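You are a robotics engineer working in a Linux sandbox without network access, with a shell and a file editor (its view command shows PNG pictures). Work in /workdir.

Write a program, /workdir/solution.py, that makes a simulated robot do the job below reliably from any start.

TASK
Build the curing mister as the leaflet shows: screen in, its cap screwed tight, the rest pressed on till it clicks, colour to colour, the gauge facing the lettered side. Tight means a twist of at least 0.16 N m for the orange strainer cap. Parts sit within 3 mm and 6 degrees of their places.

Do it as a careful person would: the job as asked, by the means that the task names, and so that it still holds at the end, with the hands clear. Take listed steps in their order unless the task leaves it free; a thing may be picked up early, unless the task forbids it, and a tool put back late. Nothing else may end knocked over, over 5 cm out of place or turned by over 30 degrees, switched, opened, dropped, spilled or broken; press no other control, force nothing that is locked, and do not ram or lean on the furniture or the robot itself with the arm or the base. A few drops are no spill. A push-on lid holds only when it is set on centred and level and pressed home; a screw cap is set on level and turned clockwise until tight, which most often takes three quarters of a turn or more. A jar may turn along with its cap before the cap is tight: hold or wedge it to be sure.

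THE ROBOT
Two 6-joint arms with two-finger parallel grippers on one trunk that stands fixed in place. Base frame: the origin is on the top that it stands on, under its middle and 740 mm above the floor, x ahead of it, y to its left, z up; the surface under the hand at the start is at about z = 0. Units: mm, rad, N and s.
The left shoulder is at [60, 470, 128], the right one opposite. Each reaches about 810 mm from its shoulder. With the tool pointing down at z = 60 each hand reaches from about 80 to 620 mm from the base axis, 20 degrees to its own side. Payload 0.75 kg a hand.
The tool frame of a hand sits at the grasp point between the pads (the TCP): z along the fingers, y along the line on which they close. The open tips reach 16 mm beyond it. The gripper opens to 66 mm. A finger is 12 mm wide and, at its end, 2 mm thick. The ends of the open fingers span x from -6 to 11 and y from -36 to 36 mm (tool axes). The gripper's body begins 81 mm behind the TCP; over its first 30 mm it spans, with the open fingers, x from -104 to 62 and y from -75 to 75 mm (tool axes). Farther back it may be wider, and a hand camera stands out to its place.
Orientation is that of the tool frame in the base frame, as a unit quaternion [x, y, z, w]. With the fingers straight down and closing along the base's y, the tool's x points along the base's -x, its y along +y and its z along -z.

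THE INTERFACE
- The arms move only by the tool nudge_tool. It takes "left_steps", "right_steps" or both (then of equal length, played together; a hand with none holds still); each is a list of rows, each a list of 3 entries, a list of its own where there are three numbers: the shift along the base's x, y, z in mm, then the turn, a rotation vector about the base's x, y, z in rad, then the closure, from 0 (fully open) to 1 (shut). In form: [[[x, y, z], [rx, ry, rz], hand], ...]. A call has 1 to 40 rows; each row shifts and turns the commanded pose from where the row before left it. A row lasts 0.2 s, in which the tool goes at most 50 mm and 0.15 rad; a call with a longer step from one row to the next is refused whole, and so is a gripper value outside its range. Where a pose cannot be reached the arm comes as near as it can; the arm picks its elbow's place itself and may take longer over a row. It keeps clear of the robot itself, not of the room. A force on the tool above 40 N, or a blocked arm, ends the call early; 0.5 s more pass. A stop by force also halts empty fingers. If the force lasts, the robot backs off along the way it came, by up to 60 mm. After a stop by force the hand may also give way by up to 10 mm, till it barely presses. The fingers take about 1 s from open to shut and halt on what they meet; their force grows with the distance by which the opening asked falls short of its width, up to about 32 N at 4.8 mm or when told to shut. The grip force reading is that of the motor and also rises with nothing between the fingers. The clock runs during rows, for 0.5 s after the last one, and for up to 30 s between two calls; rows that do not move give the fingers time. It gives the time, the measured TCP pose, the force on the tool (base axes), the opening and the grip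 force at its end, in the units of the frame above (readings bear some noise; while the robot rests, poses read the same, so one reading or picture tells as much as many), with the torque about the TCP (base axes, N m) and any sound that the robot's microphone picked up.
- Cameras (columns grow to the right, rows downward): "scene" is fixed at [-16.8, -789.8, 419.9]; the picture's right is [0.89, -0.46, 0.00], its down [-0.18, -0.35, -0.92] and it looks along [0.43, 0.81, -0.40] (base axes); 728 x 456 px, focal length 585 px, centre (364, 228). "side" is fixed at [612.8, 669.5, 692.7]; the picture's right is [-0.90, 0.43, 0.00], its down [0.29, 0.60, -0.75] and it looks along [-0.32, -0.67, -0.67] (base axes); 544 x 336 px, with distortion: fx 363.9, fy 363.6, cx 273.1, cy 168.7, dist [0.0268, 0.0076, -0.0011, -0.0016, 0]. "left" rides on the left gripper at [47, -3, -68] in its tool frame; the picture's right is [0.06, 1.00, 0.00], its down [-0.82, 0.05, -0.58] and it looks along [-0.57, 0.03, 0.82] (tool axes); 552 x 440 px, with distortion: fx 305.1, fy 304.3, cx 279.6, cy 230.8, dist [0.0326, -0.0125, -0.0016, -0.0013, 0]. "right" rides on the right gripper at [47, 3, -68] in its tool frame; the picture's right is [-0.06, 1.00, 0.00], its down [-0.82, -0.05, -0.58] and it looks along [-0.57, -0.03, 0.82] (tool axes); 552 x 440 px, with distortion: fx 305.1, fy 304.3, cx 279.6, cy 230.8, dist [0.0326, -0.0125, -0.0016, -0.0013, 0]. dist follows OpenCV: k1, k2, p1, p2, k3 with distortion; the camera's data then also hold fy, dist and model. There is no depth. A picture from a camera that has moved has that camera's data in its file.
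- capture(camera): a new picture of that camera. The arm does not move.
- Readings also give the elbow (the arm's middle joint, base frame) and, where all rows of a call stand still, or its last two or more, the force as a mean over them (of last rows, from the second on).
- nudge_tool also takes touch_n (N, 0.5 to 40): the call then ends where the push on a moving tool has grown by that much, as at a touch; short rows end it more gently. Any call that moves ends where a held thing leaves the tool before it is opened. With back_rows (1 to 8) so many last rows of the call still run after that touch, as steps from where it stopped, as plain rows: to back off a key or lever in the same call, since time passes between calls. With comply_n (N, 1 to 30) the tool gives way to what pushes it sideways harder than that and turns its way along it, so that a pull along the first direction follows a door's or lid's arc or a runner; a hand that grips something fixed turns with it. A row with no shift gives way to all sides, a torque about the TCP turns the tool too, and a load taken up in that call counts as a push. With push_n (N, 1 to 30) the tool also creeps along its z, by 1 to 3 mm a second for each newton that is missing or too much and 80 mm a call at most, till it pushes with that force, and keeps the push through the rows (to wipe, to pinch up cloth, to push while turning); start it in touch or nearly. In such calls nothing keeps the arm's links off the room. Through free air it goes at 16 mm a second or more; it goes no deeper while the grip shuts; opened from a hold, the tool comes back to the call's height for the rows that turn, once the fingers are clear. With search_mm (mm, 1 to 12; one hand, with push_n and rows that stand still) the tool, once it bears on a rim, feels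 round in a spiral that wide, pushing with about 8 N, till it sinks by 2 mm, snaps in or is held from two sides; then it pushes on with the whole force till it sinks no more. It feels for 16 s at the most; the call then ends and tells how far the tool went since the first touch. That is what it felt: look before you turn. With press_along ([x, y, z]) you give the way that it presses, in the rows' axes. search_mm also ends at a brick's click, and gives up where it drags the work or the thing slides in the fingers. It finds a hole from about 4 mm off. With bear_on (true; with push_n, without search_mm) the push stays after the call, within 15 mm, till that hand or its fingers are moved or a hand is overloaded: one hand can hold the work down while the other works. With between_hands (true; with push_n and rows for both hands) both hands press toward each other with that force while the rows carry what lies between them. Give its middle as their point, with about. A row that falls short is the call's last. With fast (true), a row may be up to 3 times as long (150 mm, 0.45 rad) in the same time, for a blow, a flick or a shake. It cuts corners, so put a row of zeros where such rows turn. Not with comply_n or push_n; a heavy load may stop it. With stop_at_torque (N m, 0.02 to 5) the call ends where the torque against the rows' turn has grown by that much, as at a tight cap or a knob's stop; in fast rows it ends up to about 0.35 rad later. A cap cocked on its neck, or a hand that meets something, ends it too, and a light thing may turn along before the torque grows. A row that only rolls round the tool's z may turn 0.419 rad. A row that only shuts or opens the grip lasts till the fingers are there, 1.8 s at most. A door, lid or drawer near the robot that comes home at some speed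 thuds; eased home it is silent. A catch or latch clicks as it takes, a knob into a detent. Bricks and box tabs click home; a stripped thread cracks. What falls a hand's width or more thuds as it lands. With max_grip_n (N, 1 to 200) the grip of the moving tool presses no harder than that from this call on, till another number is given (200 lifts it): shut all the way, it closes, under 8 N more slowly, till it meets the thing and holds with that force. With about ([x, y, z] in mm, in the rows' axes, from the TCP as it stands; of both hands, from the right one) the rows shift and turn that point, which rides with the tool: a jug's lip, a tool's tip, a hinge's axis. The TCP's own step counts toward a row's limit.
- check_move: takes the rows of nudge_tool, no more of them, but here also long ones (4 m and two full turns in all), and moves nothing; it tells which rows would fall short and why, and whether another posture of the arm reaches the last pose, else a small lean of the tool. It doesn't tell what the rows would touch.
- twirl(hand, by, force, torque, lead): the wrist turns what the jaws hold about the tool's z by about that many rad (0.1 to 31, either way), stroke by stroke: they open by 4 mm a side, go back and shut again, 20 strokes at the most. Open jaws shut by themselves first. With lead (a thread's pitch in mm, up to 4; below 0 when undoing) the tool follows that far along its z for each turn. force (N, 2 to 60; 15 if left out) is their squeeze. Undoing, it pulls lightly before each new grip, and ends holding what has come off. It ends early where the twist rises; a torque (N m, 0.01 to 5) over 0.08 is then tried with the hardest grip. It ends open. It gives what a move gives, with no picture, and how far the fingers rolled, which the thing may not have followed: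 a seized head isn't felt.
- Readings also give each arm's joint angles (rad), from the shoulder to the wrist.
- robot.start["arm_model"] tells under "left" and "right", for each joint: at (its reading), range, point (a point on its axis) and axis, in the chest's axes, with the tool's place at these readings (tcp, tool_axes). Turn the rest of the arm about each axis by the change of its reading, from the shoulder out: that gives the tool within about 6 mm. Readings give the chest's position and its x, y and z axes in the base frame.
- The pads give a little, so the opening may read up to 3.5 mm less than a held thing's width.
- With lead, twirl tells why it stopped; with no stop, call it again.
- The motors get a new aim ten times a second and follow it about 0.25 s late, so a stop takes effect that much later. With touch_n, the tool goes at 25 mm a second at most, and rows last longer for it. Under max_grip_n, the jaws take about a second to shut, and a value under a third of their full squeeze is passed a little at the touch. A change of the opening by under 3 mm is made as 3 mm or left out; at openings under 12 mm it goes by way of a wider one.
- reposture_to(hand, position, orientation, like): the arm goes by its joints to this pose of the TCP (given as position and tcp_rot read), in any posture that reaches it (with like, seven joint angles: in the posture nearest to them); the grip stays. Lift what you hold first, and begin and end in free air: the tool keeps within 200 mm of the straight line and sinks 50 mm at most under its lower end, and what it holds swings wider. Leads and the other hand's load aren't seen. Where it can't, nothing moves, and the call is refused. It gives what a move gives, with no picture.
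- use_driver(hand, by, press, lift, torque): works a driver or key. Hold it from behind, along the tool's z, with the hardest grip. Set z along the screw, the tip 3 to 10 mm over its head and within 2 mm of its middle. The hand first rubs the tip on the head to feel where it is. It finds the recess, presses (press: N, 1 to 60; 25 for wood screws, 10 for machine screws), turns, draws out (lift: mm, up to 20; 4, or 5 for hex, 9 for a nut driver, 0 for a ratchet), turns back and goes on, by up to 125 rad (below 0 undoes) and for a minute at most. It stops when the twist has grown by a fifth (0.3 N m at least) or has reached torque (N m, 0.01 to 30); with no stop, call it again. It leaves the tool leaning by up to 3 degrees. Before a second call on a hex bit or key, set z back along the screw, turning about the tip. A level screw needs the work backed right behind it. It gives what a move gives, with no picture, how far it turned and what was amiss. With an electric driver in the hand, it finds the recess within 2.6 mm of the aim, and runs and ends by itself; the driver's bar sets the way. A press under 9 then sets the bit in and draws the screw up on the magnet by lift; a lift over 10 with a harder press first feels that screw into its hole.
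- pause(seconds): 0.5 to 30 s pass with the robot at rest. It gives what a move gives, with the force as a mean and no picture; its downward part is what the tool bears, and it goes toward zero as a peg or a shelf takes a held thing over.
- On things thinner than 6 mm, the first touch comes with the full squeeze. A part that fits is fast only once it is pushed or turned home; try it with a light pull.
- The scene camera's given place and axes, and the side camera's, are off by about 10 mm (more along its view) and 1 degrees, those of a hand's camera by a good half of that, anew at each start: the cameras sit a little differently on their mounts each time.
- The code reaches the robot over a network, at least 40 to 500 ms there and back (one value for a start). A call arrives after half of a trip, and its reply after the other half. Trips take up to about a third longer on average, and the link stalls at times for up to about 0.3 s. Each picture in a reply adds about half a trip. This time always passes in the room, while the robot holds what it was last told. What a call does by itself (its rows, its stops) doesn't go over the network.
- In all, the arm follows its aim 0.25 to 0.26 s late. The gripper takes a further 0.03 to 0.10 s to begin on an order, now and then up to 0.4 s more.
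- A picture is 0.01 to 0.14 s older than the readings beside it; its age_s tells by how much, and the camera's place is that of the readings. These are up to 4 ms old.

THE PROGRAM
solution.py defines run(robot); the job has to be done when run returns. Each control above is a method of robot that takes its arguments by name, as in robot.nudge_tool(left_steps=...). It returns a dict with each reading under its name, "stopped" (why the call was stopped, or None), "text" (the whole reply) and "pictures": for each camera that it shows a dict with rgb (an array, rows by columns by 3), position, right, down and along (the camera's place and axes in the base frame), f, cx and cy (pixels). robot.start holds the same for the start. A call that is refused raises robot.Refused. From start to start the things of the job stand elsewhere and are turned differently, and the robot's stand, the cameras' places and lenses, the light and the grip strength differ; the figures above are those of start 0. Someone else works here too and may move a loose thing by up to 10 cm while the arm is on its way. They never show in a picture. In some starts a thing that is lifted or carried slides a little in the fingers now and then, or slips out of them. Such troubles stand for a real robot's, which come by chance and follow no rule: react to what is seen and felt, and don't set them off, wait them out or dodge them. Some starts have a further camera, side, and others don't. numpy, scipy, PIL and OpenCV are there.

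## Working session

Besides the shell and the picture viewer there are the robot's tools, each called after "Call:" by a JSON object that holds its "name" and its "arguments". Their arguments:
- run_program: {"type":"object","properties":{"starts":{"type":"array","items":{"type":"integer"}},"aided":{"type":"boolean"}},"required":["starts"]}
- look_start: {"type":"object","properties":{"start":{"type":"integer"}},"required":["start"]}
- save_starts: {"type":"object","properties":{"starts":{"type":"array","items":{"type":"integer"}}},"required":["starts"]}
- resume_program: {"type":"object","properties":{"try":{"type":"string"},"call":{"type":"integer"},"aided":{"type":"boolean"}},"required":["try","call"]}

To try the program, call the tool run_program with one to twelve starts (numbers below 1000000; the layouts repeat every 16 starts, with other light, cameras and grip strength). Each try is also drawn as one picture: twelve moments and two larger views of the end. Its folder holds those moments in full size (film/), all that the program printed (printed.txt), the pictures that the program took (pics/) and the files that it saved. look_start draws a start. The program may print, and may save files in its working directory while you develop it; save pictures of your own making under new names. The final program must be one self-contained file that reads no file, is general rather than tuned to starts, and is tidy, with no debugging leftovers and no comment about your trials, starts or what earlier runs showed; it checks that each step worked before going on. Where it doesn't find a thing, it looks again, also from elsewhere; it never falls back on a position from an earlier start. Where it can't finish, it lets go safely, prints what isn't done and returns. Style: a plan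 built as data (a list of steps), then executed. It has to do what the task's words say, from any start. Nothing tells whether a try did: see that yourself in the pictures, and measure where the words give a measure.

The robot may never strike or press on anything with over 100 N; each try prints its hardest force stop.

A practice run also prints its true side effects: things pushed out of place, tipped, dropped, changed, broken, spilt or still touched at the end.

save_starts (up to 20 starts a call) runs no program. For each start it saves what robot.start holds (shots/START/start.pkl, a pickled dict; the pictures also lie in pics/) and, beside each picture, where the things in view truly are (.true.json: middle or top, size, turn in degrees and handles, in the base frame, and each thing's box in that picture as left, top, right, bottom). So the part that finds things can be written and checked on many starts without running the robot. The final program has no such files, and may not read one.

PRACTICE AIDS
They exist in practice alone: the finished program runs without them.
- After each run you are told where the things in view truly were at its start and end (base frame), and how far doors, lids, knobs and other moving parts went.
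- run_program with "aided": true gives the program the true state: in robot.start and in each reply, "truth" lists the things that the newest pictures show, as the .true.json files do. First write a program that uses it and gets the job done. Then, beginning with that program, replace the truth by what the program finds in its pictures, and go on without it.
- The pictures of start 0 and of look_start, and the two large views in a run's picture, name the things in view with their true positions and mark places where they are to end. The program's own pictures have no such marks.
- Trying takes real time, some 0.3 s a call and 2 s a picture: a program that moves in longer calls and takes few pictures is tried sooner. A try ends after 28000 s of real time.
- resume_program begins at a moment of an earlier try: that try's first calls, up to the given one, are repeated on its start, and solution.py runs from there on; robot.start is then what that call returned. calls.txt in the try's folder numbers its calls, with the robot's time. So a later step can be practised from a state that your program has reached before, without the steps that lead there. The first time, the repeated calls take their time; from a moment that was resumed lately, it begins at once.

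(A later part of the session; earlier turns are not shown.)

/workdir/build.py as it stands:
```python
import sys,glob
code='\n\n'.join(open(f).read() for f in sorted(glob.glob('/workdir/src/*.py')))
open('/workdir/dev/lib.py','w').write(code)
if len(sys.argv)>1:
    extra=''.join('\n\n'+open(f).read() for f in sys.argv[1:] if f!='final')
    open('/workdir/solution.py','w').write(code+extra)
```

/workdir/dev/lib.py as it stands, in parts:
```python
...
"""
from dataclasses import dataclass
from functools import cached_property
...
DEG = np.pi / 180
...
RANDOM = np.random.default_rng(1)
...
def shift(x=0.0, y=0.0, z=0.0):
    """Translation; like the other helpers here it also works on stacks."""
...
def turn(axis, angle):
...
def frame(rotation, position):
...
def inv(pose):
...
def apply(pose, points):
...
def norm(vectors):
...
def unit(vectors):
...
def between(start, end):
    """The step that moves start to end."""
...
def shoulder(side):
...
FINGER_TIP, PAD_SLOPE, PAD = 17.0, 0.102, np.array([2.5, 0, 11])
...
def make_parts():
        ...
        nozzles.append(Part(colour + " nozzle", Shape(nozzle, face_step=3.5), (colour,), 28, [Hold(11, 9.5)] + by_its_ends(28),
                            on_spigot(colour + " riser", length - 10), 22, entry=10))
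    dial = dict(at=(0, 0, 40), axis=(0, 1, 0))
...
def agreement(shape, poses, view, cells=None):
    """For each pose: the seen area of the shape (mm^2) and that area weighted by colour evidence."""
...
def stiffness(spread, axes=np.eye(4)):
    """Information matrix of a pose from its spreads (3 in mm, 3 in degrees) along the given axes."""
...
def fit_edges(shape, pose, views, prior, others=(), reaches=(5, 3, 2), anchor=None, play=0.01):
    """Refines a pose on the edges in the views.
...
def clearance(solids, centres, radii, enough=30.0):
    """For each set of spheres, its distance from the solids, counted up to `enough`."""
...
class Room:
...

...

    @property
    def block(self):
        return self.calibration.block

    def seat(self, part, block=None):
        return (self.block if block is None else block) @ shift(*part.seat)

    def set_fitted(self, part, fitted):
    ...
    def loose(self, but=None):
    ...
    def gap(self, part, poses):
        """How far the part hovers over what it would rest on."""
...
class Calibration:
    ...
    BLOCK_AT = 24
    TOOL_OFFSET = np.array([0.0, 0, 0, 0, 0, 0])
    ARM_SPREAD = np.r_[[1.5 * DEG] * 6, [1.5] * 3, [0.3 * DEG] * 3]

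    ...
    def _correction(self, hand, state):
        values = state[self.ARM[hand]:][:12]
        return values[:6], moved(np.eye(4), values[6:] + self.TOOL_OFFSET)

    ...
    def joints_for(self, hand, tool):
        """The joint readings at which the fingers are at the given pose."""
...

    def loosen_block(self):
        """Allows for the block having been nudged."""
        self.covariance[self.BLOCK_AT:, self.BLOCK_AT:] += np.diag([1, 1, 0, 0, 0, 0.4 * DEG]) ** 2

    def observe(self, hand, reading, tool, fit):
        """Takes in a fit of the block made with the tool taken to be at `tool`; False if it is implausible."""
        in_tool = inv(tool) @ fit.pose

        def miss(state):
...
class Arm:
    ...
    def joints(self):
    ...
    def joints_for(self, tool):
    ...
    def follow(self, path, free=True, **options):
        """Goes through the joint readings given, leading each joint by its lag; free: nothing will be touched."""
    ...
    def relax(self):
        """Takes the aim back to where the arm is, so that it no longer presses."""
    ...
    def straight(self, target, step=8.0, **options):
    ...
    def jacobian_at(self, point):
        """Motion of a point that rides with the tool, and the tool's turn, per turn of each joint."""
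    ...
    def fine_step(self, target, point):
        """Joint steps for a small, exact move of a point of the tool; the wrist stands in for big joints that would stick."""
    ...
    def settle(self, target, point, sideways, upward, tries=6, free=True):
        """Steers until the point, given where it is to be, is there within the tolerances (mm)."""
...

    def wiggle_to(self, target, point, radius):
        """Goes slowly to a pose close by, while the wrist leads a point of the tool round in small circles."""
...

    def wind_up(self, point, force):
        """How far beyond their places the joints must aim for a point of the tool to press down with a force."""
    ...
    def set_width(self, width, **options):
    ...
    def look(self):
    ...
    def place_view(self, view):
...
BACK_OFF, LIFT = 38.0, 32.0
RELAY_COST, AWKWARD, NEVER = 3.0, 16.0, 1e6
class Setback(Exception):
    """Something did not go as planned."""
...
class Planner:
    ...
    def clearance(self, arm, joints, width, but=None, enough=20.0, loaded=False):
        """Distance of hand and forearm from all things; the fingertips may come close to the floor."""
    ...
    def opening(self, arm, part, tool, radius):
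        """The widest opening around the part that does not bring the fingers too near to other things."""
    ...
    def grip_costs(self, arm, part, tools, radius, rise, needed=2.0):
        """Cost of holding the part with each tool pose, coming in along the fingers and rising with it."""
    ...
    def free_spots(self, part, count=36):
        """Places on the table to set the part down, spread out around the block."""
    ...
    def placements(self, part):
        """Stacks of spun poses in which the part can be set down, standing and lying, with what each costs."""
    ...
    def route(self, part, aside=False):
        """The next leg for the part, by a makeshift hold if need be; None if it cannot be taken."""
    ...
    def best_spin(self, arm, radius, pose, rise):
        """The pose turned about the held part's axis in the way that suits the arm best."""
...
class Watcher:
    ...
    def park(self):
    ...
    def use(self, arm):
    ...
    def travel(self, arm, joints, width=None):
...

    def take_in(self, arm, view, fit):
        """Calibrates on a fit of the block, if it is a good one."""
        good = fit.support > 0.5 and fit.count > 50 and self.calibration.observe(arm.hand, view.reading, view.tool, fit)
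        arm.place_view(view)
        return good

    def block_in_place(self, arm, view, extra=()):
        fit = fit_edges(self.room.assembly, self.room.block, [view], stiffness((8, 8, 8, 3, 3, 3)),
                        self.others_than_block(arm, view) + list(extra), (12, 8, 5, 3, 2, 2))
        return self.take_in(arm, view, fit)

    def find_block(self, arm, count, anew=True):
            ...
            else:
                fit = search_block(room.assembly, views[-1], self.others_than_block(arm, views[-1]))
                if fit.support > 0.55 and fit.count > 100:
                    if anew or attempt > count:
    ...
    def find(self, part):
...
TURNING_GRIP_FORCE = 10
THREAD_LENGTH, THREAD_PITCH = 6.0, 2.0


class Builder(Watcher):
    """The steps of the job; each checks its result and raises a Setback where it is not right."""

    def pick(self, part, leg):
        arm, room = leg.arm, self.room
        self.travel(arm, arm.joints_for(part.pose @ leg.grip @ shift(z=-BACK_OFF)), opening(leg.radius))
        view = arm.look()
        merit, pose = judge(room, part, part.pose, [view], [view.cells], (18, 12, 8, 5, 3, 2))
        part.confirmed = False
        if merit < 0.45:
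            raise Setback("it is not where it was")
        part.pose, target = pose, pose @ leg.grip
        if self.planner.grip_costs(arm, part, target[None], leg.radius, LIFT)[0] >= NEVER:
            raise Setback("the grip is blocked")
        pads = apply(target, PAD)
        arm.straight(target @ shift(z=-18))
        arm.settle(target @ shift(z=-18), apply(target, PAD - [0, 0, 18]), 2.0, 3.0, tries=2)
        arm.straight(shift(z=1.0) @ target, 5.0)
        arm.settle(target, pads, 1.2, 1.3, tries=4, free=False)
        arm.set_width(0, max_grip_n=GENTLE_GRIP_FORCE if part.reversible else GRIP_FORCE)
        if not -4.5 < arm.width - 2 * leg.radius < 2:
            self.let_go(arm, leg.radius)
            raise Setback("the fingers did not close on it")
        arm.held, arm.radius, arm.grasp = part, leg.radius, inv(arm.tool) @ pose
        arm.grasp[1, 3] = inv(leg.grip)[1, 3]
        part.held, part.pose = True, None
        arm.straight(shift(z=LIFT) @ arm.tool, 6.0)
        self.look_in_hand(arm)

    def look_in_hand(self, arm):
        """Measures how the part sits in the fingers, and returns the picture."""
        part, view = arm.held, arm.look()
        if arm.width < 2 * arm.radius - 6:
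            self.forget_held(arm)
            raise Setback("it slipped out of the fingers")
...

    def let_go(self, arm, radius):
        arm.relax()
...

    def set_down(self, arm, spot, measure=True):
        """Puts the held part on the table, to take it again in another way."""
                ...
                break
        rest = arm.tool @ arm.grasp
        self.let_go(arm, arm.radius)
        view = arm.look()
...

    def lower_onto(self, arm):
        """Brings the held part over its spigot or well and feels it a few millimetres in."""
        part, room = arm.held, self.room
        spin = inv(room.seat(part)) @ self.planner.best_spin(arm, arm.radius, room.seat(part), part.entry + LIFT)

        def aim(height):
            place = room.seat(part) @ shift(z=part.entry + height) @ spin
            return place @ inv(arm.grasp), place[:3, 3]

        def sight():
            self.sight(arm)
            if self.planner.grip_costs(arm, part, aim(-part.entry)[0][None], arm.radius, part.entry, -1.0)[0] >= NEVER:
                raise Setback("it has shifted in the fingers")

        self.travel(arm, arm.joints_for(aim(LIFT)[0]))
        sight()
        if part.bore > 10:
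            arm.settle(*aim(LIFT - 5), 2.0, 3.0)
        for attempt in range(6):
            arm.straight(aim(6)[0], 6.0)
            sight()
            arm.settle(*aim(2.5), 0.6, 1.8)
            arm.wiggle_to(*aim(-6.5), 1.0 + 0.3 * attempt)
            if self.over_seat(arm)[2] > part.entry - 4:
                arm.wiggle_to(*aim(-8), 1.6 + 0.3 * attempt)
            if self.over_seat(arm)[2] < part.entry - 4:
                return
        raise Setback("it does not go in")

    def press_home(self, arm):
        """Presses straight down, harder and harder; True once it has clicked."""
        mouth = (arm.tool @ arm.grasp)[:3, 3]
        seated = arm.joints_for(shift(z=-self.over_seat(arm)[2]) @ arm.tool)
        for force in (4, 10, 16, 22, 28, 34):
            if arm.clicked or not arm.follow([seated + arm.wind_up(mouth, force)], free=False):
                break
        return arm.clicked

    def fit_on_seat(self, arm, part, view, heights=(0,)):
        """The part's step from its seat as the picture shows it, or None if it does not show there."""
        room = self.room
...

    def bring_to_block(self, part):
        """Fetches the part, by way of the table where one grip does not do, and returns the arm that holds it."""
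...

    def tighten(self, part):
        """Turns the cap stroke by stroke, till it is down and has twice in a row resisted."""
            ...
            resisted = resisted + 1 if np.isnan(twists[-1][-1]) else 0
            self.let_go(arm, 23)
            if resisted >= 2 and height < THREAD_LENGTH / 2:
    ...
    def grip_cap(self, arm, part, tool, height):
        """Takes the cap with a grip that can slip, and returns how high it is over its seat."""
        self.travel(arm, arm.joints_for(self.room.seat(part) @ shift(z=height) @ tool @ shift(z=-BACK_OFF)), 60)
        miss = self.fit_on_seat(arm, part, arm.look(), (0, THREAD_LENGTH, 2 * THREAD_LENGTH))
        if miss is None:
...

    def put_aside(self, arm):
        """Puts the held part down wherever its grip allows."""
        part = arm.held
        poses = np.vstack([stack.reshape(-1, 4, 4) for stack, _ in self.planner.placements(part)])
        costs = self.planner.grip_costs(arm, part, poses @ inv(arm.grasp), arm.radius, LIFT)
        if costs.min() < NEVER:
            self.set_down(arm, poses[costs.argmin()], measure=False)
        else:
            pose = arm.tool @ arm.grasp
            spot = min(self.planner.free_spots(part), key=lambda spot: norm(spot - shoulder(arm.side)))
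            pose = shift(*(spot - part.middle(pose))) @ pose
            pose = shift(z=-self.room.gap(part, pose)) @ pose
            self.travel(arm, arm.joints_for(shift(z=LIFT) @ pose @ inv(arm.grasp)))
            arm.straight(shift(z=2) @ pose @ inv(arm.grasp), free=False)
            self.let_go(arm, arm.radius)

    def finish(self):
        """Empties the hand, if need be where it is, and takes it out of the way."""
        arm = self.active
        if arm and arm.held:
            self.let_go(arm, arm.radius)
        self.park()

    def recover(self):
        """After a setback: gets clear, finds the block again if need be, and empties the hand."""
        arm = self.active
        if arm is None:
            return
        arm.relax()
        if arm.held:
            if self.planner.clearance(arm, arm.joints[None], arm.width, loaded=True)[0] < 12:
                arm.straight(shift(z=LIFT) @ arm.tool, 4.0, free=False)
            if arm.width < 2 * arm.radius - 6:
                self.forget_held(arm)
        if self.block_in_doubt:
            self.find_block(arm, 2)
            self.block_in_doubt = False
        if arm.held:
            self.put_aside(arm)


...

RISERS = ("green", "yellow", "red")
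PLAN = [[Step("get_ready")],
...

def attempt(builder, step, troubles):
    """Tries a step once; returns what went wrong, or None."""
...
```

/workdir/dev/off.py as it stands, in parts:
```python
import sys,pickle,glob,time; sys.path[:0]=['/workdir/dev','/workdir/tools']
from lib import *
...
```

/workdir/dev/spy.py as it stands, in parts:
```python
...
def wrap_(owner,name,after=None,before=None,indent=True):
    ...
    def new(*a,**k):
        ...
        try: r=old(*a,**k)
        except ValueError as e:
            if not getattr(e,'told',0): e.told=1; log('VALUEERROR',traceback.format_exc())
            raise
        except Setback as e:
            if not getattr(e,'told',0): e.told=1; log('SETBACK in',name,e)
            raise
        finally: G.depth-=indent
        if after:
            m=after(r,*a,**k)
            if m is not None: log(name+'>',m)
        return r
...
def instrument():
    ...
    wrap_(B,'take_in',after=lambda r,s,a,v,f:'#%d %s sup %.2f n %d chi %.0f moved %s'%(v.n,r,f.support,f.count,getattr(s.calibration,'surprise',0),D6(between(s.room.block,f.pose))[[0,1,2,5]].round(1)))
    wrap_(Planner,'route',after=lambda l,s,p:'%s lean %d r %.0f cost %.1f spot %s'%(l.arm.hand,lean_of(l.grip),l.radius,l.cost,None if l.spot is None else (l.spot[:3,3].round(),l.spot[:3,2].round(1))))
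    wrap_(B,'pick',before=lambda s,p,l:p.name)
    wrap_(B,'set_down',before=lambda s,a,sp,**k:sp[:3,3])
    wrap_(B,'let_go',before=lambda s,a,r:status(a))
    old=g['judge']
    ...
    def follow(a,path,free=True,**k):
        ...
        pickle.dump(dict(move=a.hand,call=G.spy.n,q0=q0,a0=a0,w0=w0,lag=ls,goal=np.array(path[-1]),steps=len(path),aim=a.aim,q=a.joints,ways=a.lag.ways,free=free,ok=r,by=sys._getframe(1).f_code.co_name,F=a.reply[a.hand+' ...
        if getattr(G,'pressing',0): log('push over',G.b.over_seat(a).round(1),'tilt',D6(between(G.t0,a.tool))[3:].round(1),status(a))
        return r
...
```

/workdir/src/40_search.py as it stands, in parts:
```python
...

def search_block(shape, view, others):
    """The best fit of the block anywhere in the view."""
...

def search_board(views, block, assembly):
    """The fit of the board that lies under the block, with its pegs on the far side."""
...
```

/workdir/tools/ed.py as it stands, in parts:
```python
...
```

View /workdir/view/m.png

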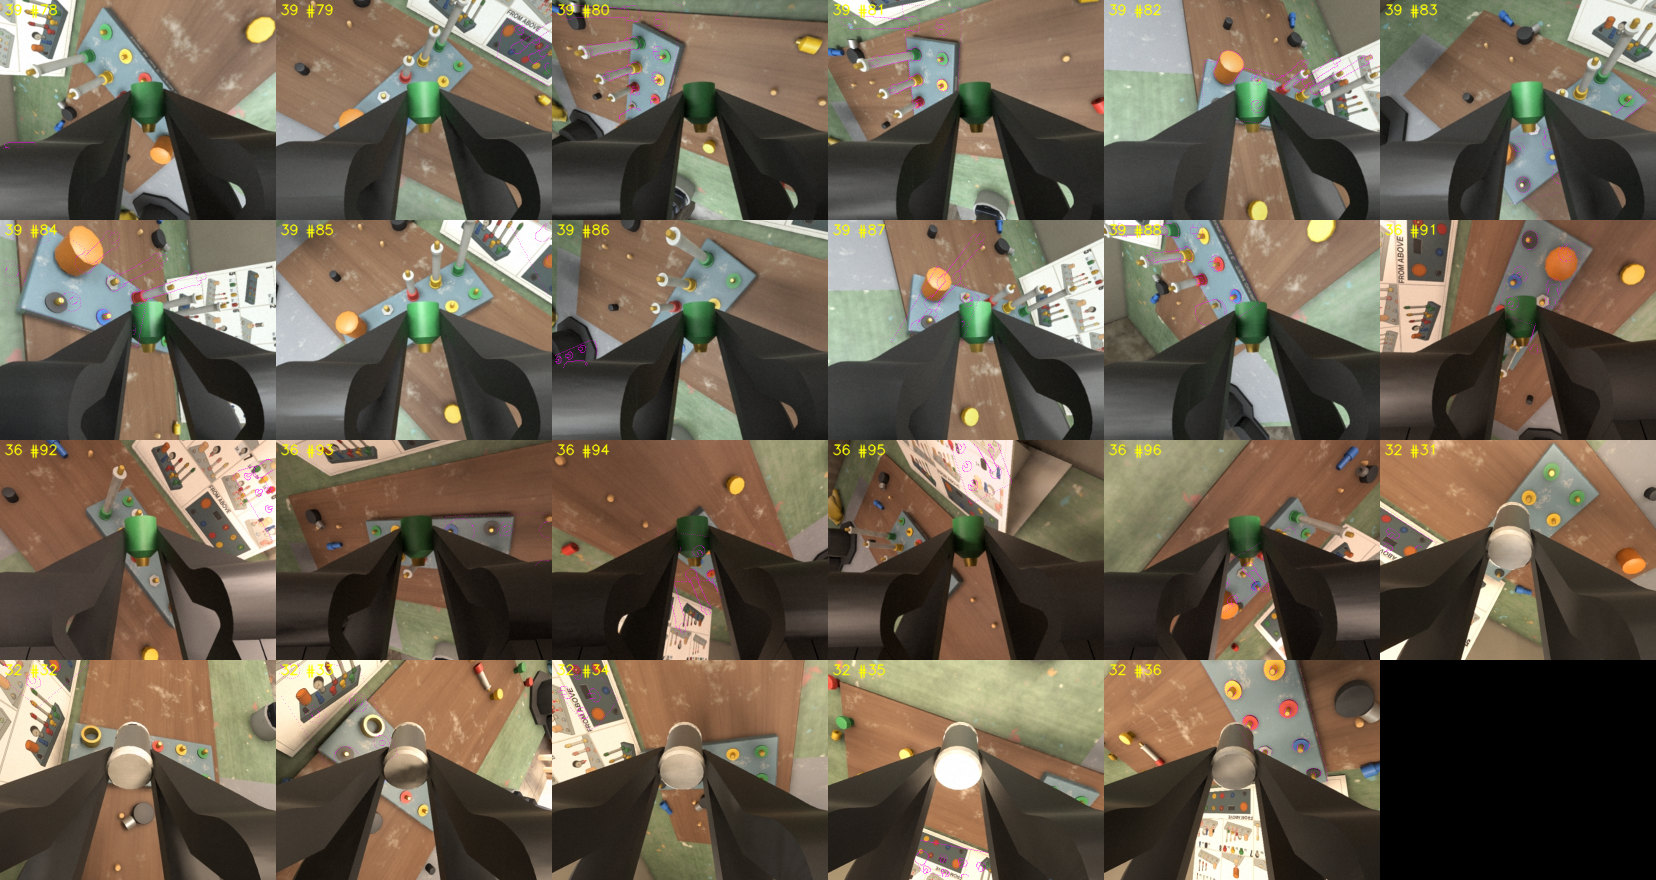

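```bash
cd /workdir && cat > /tmp/e3.py <<'EOF'
import sys; sys.path.insert(0,'/workdir/tools')
from ed import *
swap('40','def search_block(','def search_board(','''def search_block(shape, view, others, last_pose):
    """The best fit of the block anywhere in the view."""
    seeds, guesses = [], [last_pose]
    for patch in sorted(colour_patches(view, view.cells, "block", 1500, 1e5), key=len)[-3:]:
        states = np.c_[np.zeros((300, 2)), np.full(300, BLOCK_TOP), RANDOM.uniform(-np.pi, np.pi, 300)]
        states[:, :2] = lay_over(view, patch, shape, "block", level_poses(states))
        seeds.append(states)
    if seeds:
        best = climb(np.vstack(seeds), lambda states: agreement(shape, level_poses(states), view)[1],
                     [14, 14, 0, 0.12], [25, 25, 1, 0.4], keep=7)
        guesses += [pose @ turn(Z, angle) for pose in level_poses(best) for angle in (0, np.pi)]
    return max((fit_edges(shape, guess, [view], stiffness((15, 15, 15, 4, 4, 4)), others, (12, 8, 5, 3, 2, 2))
                for guess in guesses), key=lambda fit: fit.support ** 2 * np.sqrt(fit.count))


''')
sub('45','''    TOOL_OFFSET = np.array([0.0, 0, 0, 0, 0, 0])
''','')
sub('45','values[6:] + self.TOOL_OFFSET','values[6:]')
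swap('45','    def loosen_block(','    def observe(','''    def loosen_block(self):
        """Allows for the block having been nudged."""
        self.covariance[self.BLOCK_AT:, self.BLOCK_AT:] += np.diag([1, 1, 0, 0, 0, 0.4 * DEG]) ** 2

    def loosen_all(self):
        self.covariance += np.diag(np.r_[self.ARM_SPREAD / 4, self.ARM_SPREAD / 4, 3, 3, 0, 0, 0, DEG]) ** 2

''')
swap('70','    def take_in(','    def block_in_place(','''    def take_in(self, arm, view, fit):
        """Calibrates on a fit of the block, if it is a good one; a very good one may overrule what was known."""
        good = fit.support > 0.5 and fit.count > 25 and self.calibration.observe(arm.hand, view.reading, view.tool, fit)
        if not good and fit.support > 0.65 and fit.count > 100:
            self.calibration.loosen_all()
            good = self.calibration.observe(arm.hand, view.reading, view.tool, fit)
        arm.place_view(view)
        return good

''')
sub('70','''self.others_than_block(arm, views[-1]))
                if fit.support > 0.55 and fit.count > 100:''','''self.others_than_block(arm, views[-1]), room.block)
                if fit.support > 0.62 and fit.count > 150:''')

swap('50','    def wiggle_to(','    def wind_up(','''    def wiggle_to(self, target, point, radius, force):
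        """Goes to a pose close by and bears down there, while the wrist leads a point of the tool round in circles."""
        angles = np.linspace(0, 8 * np.pi, 25)[1:, None]
        shares = angles / angles[-1]
        circles = np.c_[np.cos(angles), np.sin(angles)] * radius * np.minimum(shares / 0.6, (1 - shares) / 0.1).clip(0, 1)
        path = (self.joints + self.fine_step(target, point) * (3 * shares).clip(0, 1)
                + self.wind_up(point, force) * (3 * shares - 0.7).clip(0, 1))
        path[:, 3:5] += circles @ np.linalg.pinv(self.jacobian_at(point)[:2, 3:5], 0.2).T
        return self.follow(list(path), free=False)

''')

swap('80','THREAD_LENGTH, THREAD_PITCH = 6.0, 2.0','    def look_in_hand(','''THREAD_LENGTH, THREAD_PITCH = 6.0, 2.0
PUSHES, HARDEST_PUSH = (4, 9, 14, 18, 22, 26, 30), 29.0
# Where a socket is tried, one after the other: ahead and to the side of where the spigot is seen.
TRIED_OFFSETS = ((0, 0), (-1.6, 0), (-0.8, 1.6), (-0.8, -1.6), (1.6, 0), (-3.2, 0), (1, 2), (1, -2))


class Builder(Watcher):
    """The steps of the job; each checks its result and raises a Setback where it is not right."""

    def pick(self, part, leg):
        arm, part.pose = leg.arm, part.pose @ leg.spin
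        planned = part.pose @ leg.grip
        self.travel(arm, arm.joints_for(planned @ shift(z=-BACK_OFF)), self.planner.opening(arm, part, planned, leg.radius))
        view = arm.look()
        merit, pose = judge(self.room, part, part.pose, [view], [view.cells], (18, 12, 8, 5, 3, 2))
        part.confirmed = False
        if merit < 0.45:
            raise Setback("it is not where it was")
        part.pose, pads = pose, apply(pose @ leg.grip, PAD)
        target = shift(*pads) @ turn(Z, between(planned, pose @ leg.grip)[5]) @ frame(planned[:3, :3], 0) @ shift(*-PAD)
        if self.planner.grip_costs(arm, part, target[None], leg.radius, LIFT, needed=-0.5)[0] >= NEVER:
            raise Setback("the grip is blocked")
        arm.straight(target @ shift(z=-18))
        arm.settle(target @ shift(z=-18), apply(target, PAD - [0, 0, 18]), 1.5, 3.0, tries=3)
        arm.straight(shift(z=1.0) @ target, 5.0)
        arm.settle(target, pads, 1.2, 1.3, tries=4, free=False)
        arm.set_width(0, max_grip_n=GENTLE_GRIP_FORCE if part.reversible else GRIP_FORCE)
        if not -4.5 < arm.width - 2 * leg.radius < 2:
            self.let_go(arm, part, max(leg.radius, arm.width / 2))
            raise Setback("the fingers did not close on it")
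        arm.held, arm.radius, arm.grasp = part, leg.radius, inv(arm.tool) @ target @ inv(leg.grip)
        arm.grasp[1, 3] -= apply(inv(arm.tool), pads)[1]
        part.held, part.pose = True, None
        arm.straight(shift(z=LIFT) @ arm.tool, 6.0)
        self.look_in_hand(arm)

''')
swap('80','    def let_go(','    def set_down(','''    def open_fingers(self, arm, part, radius):
        arm.relax()
        arm.set_width(self.planner.opening(arm, part, arm.tool, radius), max_grip_n=GRIP_FORCE)
        if arm.held:
            self.forget_held(arm)

    def let_go(self, arm, part, radius):
        self.open_fingers(arm, part, radius)
        arm.straight(shift(z=3) @ arm.tool @ shift(z=-BACK_OFF), 6.0)

''')
sub('80','''        rest = arm.tool @ arm.grasp
        self.let_go(arm, arm.radius)''','''        rest = arm.tool @ arm.grasp
        self.let_go(arm, part, arm.radius)''')
swap('80','    def lower_onto(','    def fit_on_seat(','''    def lower_onto(self, arm):
        """Brings the held part over its spigot or well and feels it a few millimetres in."""
        part, room = arm.held, self.room
        spin = inv(room.seat(part)) @ self.planner.best_spin(arm, arm.radius, room.seat(part), part.entry + LIFT)

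        def aim(height, offset=(0, 0)):
            place = room.seat(part) @ shift(z=part.entry + height) @ spin
            tool = place @ inv(arm.grasp)
            ahead = unit(np.cross(tool[:3, 1], [0, 0, 1]))
            aside = shift(*ahead * np.sign(ahead @ tool[:3, 2]) * offset[0] + tool[:3, 1] * offset[1])
            return aside @ tool, (aside @ place)[:3, 3]

        def sight():
            self.sight(arm)
            if self.planner.grip_costs(arm, part, aim(3 - part.entry)[0][None], arm.radius, part.entry, -1.0)[0] >= NEVER:
                raise Setback("it has shifted in the fingers")

        self.travel(arm, arm.joints_for(aim(LIFT)[0]))
        sight()
        if part.bore > 10:
            arm.settle(*aim(LIFT - 5), 2.0, 3.0)
        for offset in TRIED_OFFSETS:
            arm.straight(aim(7)[0], 6.0)
            sight()
            arm.settle(*aim(4, offset), 0.6, 1.8)
            for radius, force in ((1.8, 4), (3.2, 5)):
                arm.wiggle_to(*aim(-2.5, offset), radius, force)
                if self.over_seat(arm)[2] < part.entry - 3:
                    return
        raise Setback("it does not go in")

    @staticmethod
    def bear_down(arm, point, depth):
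        """Presses straight down on a point that is to sink by about the depth, harder and harder; True once it has clicked."""
        sunk = arm.joints_for(shift(z=-depth) @ arm.tool)
        for force in PUSHES:
            if arm.clicked or not arm.follow([sunk + arm.wind_up(point, force)], free=False) or arm.push > HARDEST_PUSH:
                break
        return arm.clicked

    def press_home(self, arm):
        """Presses the held part onto its spigot; False if it only slid in the fingers and is not on it."""
        part = arm.held
        if not self.bear_down(arm, (arm.tool @ arm.grasp)[:3, 3], self.over_seat(arm)[2]):
            arm.relax()
            self.sight(arm)
            if self.over_seat(arm)[2] > part.entry - 3:
                return False
            self.press_on_ledge(arm, part)
        return True

    def press_on_ledge(self, arm, part):
        """For a part that slides in the fingers: lets go of it, shuts the fingers over its ledge and presses on that."""
        self.open_fingers(arm, part, arm.radius)
        ledge = apply(self.room.seat(part), np.array([0, 0, part.ledge]))
        tips = apply(arm.tool, np.array([[x, 0, FINGER_TIP] for x in (-2.5, 7.4)]))
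        target = shift(*(ledge - apply(arm.tool, PAD))[:2], ledge[2] + 5 - tips[:, 2].min()) @ arm.tool
        arm.straight(target, 4.0)
        arm.settle(target, ledge + [0, 0, 5], 1.0, 1.5, tries=4)
        arm.set_width(0)
        self.bear_down(arm, ledge, 5 + arm.tool[2, 3] - target[2, 3])

''')
swap('80','    def bring_to_block(','    def tighten(','''    def take(self, part, aside=False):
        """Picks the part up, and sets it down again unless that grip serves at its seat. Returns the leg, or None."""
        self.find(part)
        leg = self.planner.route(part, aside)
        if leg:
            self.pick(part, leg)
            if leg.spot is not None:
                self.set_down(leg.arm, leg.spot)
        return leg

    def make_room(self, part):
        """Moves the nearest loose part that can be moved away from the part or its seat."""
        def distance(other):
            return min(norm(other.middle() - place)[()] for place in (part.middle(), self.room.seat(part)[:3, 3])) - other.length / 2

        for other in sorted(self.room.loose(part), key=distance):
            if distance(other) < 130 and self.take(other, aside=True):
                return
        raise Setback("no grip leads to the seat")

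    def bring_to_block(self, part):
        """Fetches the part, by way of the table where one grip does not do, and returns the arm that holds it."""
        for _ in range(6):
            leg = self.take(part)
            if leg is None:
                self.make_room(part)
            elif leg.spot is None:
                return leg.arm
        raise Setback("no grip leads to the seat")

    def release_on_seat(self, arm, part):
        """Lets go of the part and says whether it then sits right."""
        part.pose = self.room.seat(part)
        self.let_go(arm, part, arm.radius)
        return self.sits_right(arm, part)

    def press_on(self, part):
        if part.fitted:
            self.room.set_fitted(part, False)
            part.pose, arm = self.room.seat(part), self.nearest_arm(self.room.seat(part)[:3, 3])
            self.look_at(arm, part.middle(), 140 + 0.6 * part.length, 50, but=part)
            if self.sits_right(arm, part):
                return self.room.set_fitted(part, True)
        arm = self.bring_to_block(part)
        arm.heard = ""
        self.lower_onto(arm)
        if not self.press_home(arm):
            raise Setback("it does not go in")
        try:
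            if not self.release_on_seat(arm, part):
                raise Setback("it is not seen on its seat")
        finally:
            if arm.clicked:
                self.room.set_fitted(part, True)
        if not part.fitted:
            raise Setback("it does not click")

    def drop_in(self, part):
        arm = self.bring_to_block(part)
        self.lower_onto(arm)
        arm.straight(shift(z=-self.over_seat(arm)[2]) @ arm.tool, 2.0, free=False)
        if not self.release_on_seat(arm, part):
            raise Setback("it is not seen in the well")
        self.room.set_fitted(part, True)

    def screw_on(self, part):
        if not part.fitted:
            arm = self.bring_to_block(part)
            self.lower_onto(arm)
            self.let_go(arm, part, arm.radius)
        self.room.set_fitted(part, False)
        part.pose = self.room.seat(part) @ shift(z=THREAD_LENGTH)
        try:
            self.tighten(part)
        finally:
            self.room.set_fitted(part, True)

''')
sub('80','self.let_go(arm, 23)','self.let_go(arm, part, 23)')
swap('80','    def put_aside(',None,'''    def put_aside(self, arm):
        """Puts the held part down wherever its grip allows."""
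        part, options = arm.held, []
        for stack, cost in self.planner.placements(part):
            poses = stack.reshape(-1, 4, 4)
            options += zip(self.planner.grip_costs(arm, part, poses @ inv(arm.grasp), arm.radius, LIFT) + cost, poses)
        cost, pose = min(options, key=lambda option: option[0])
        if cost < NEVER:
            self.set_down(arm, pose, measure=False)
        else:
            pose = arm.tool @ arm.grasp
            spot = min(self.planner.free_spots(part), key=lambda spot: norm(spot - shoulder(arm.side)))
            pose = shift(*(spot - part.middle(pose))) @ pose
            pose = shift(z=-self.room.gap(part, pose)) @ pose
            self.travel(arm, arm.joints_for(shift(z=LIFT) @ pose @ inv(arm.grasp)))
            arm.straight(shift(z=2) @ pose @ inv(arm.grasp), free=False)
            self.let_go(arm, part, arm.radius)

    def finish(self):
        """Empties the hands, if need be where they are, and takes them out of the way."""
        for arm in self.arms:
            if arm.held:
                self.use(arm)
                self.let_go(arm, arm.held, arm.radius)
        self.park()

    def recover(self):
        """After a setback: gets clear, finds the block again if need be, and empties the hands."""
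        arm = self.active
        if arm:
            arm.relax()
            if arm.held and self.planner.clearance(arm, arm.joints[None], arm.width, loaded=True)[0] < 12:
                arm.straight(shift(z=LIFT) @ arm.tool, 4.0, free=False)
        for arm in self.arms:
            if arm.held and arm.width < 2 * arm.radius - 6:
                self.forget_held(arm)
        if self.block_in_doubt:
            self.find_block(min(self.arms, key=lambda arm: (arm.held is not None, arm is not self.active)), 2)
            self.block_in_doubt = False
        for arm in self.arms:
            if arm.held:
                self.put_aside(arm)
''')
sub('50','''    @property
    def clicked(self):''','''    @property
    def push(self):
        return self.reply[self.hand + "_contact_force"][2]

    @property
    def clicked(self):''')
EOF
python3 /tmp/e3.py && python3 build.py && grep -n "opening(\|let_go(" src/*.py
```

```text
src/60_planning.py:148:    def opening(self, arm, part, tool, radius):
src/80_building.py:18:        self.travel(arm, arm.joints_for(planned @ shift(z=-BACK_OFF)), self.planner.opening(arm, part, planned, leg.radius))
src/80_building.py:34:            self.let_go(arm, part, max(leg.radius, arm.width / 2))
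src/80_building.py:63:        arm.set_width(self.planner.opening(arm, part, arm.tool, radius), max_grip_n=GRIP_FORCE)
src/80_building.py:67:    def let_go(self, arm, part, radius):
src/80_building.py:86:        self.let_go(arm, part, arm.radius)
src/80_building.py:219:        self.let_go(arm, part, arm.radius)
src/80_building.py:255:            self.let_go(arm, part, arm.radius)
src/80_building.py:271:            self.let_go(arm, part, 23)
src/80_building.py:326:            self.let_go(arm, part, arm.radius)
src/80_building.py:333:                self.let_go(arm, arm.held, arm.radius)
```

```bash
cd /workdir && cat > /tmp/e4.py <<'EOF'
import sys; sys.path.insert(0,'/workdir/tools')
from ed import *
sub('80','inv(arm.tool) @ target @ inv(leg.grip)','inv(arm.tool) @ pose')
sub('25','length - 10), 22, entry=10','length - 10), 20, entry=10')
swap('80','        def distance(other):','        raise Setback("no grip leads to the seat")','''        places = np.array([part.middle(), self.room.seat(part)[:3, 3]])
        gaps = {other: norm(other.middle() - places).min() - other.length / 2 for other in self.room.loose(part)}
        for other in sorted(gaps, key=gaps.get):
            if gaps[other] < 130 and self.take(other, aside=True):
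                return
''')
sub('80','''        self.travel(arm, arm.joints_for(self.room.seat(part) @ shift(z=height) @ tool @ shift(z=-BACK_OFF)), 60)
''','''        target = self.room.seat(part) @ shift(z=height) @ tool
        self.travel(arm, arm.joints_for(target @ shift(z=-BACK_OFF)), self.planner.opening(arm, part, target, CAP_ROOM))
''')
sub('80','self.let_go(arm, part, 23)','self.let_go(arm, part, CAP_ROOM)')
sub('80','THREAD_LENGTH, THREAD_PITCH = 6.0, 2.0','THREAD_LENGTH, THREAD_PITCH, CAP_ROOM = 6.0, 2.0, 23.0')
swap('90','def attempt(',None,'''def attempt(builder, step):
    """Tries a step once; returns what went wrong, or None."""
    parts = builder.room.parts
    if step.after and not parts[step.after].fitted:
        return f"the {step.after} has to come first"
    try:
        getattr(builder, step.action)(*[parts[step.part]] if step.part else [])
    except Exception as trouble:
        for _ in range(3):
            with suppress(Exception):
                builder.recover()
                break
        return str(trouble) or repr(trouble)


def run(robot):
    builder, undone = Builder(robot), []
    for stage in PLAN:
        for _ in range(ROUNDS):
            results = [(step, attempt(builder, step)) for step in stage]
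            stage = [step for step, trouble in results if trouble]
        undone += [f"{step.part or step.action}: {trouble}" for step, trouble in results if trouble]
        if builder.room.board is None and undone:
            undone.append("all later steps")
            break
    attempt(builder, Step("finish"))
    for line in undone:
        print("not done:", line)
''')
sub('90','RISERS = ("green", "yellow", "red")','ROUNDS = 5\nRISERS = ("green", "yellow", "red")')
sub('10','from dataclasses import dataclass','from contextlib import suppress\nfrom dataclasses import dataclass')
S='dev/spy.py'
sub(S,'''        except ValueError as e:
            if not getattr(e,'told',0): e.told=1; log('VALUEERROR',traceback.format_exc())
            raise
        except Setback as e:
            if not getattr(e,'told',0): e.told=1; log('SETBACK in',name,e)
            raise
''','''        except Setback as e:
            if not getattr(e,'told',0): e.told=1; log('SETBACK in',name,e)
            raise
        except Exception as e:
            if not getattr(e,'told',0): e.told=1; log('VALUEERROR',traceback.format_exc())
            raise
''')
sub(S,"after=lambda l,s,p:'%s lean %d r %.0f cost %.1f spot %s'%(","after=lambda l,s,p,*a:'NO ROUTE' if l is None else '%s lean %d r %.0f cost %.1f spot %s'%(")
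sub(S,"wrap_(B,'let_go',before=lambda s,a,r:status(a))","wrap_(B,'let_go',before=lambda s,a,p,r:status(a))\n    wrap_(B,'make_room',before=lambda s,p:p.name); wrap_(B,'press_on_ledge',before=lambda s,a,p:p.name); wrap_(Calibration,'loosen_all',before=lambda s:''); wrap_(B,'finish',before=lambda s:'')")
sub(S,"log('push over',G.b.over_seat(a).round(1),","log('push over',G.b.over_seat(a).round(1) if a.held else (a.tool[:3,3]-G.t0[:3,3]).round(1),")
EOF
python3 /tmp/e4.py && python3 build.py dev/spy.py && cd /tmp && python3 -c "import sys; sys.path.insert(0,'/workdir'); import solution" && cd /workdir && grep -h "sits_right" runs/018*/log.txt -A1 | grep -B1 "DONE gauge" | grep sits | cut -c1-150; python3 -m pyflakes dev/lib.py 2>&1 | head
```

```text
 594  1329   54   sits_right> True err [-3.6  2.4  0.1] tilt 0/0 TRUE off [-1.  0.  0.] tilt 0 yaw 1 blk [362.0, 172.0] -178.0
 443   943   42   sits_right> True err [ 6.8  2.4 -0.2] tilt 0/0 TRUE off [ 1. -1.  0.] tilt 0 yaw -1 blk [354.0, 95.0] -71.0
 680  1300   49   sits_right> True err [ 0.8 -1.5  0.3] tilt 0/0 TRUE off [1. 1. 0.] tilt 0 yaw 0 blk [372.0, 26.0] 88.0
 631  1221   66   sits_right> True err [-1.2  0.8 -0.2] tilt 0/0 TRUE off [2. 1. 0.] tilt 0 yaw 1 blk [374.0, 55.0] 50.0
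 885  1619  100   sits_right> True err [-4.2  1.4 -0.1] tilt 0/0 TRUE off [-1.  0.  0.] tilt 0 yaw 0 blk [320.0, 29.0] -160.0
 615  1245   53   sits_right> True err [ 8.7  2.8 -0.4] tilt 0/0 TRUE off [ 1. -0.  0.] tilt 0 yaw 0 blk [340.0, 98.0] -17.0
python3.13: No module named pyflakes
```

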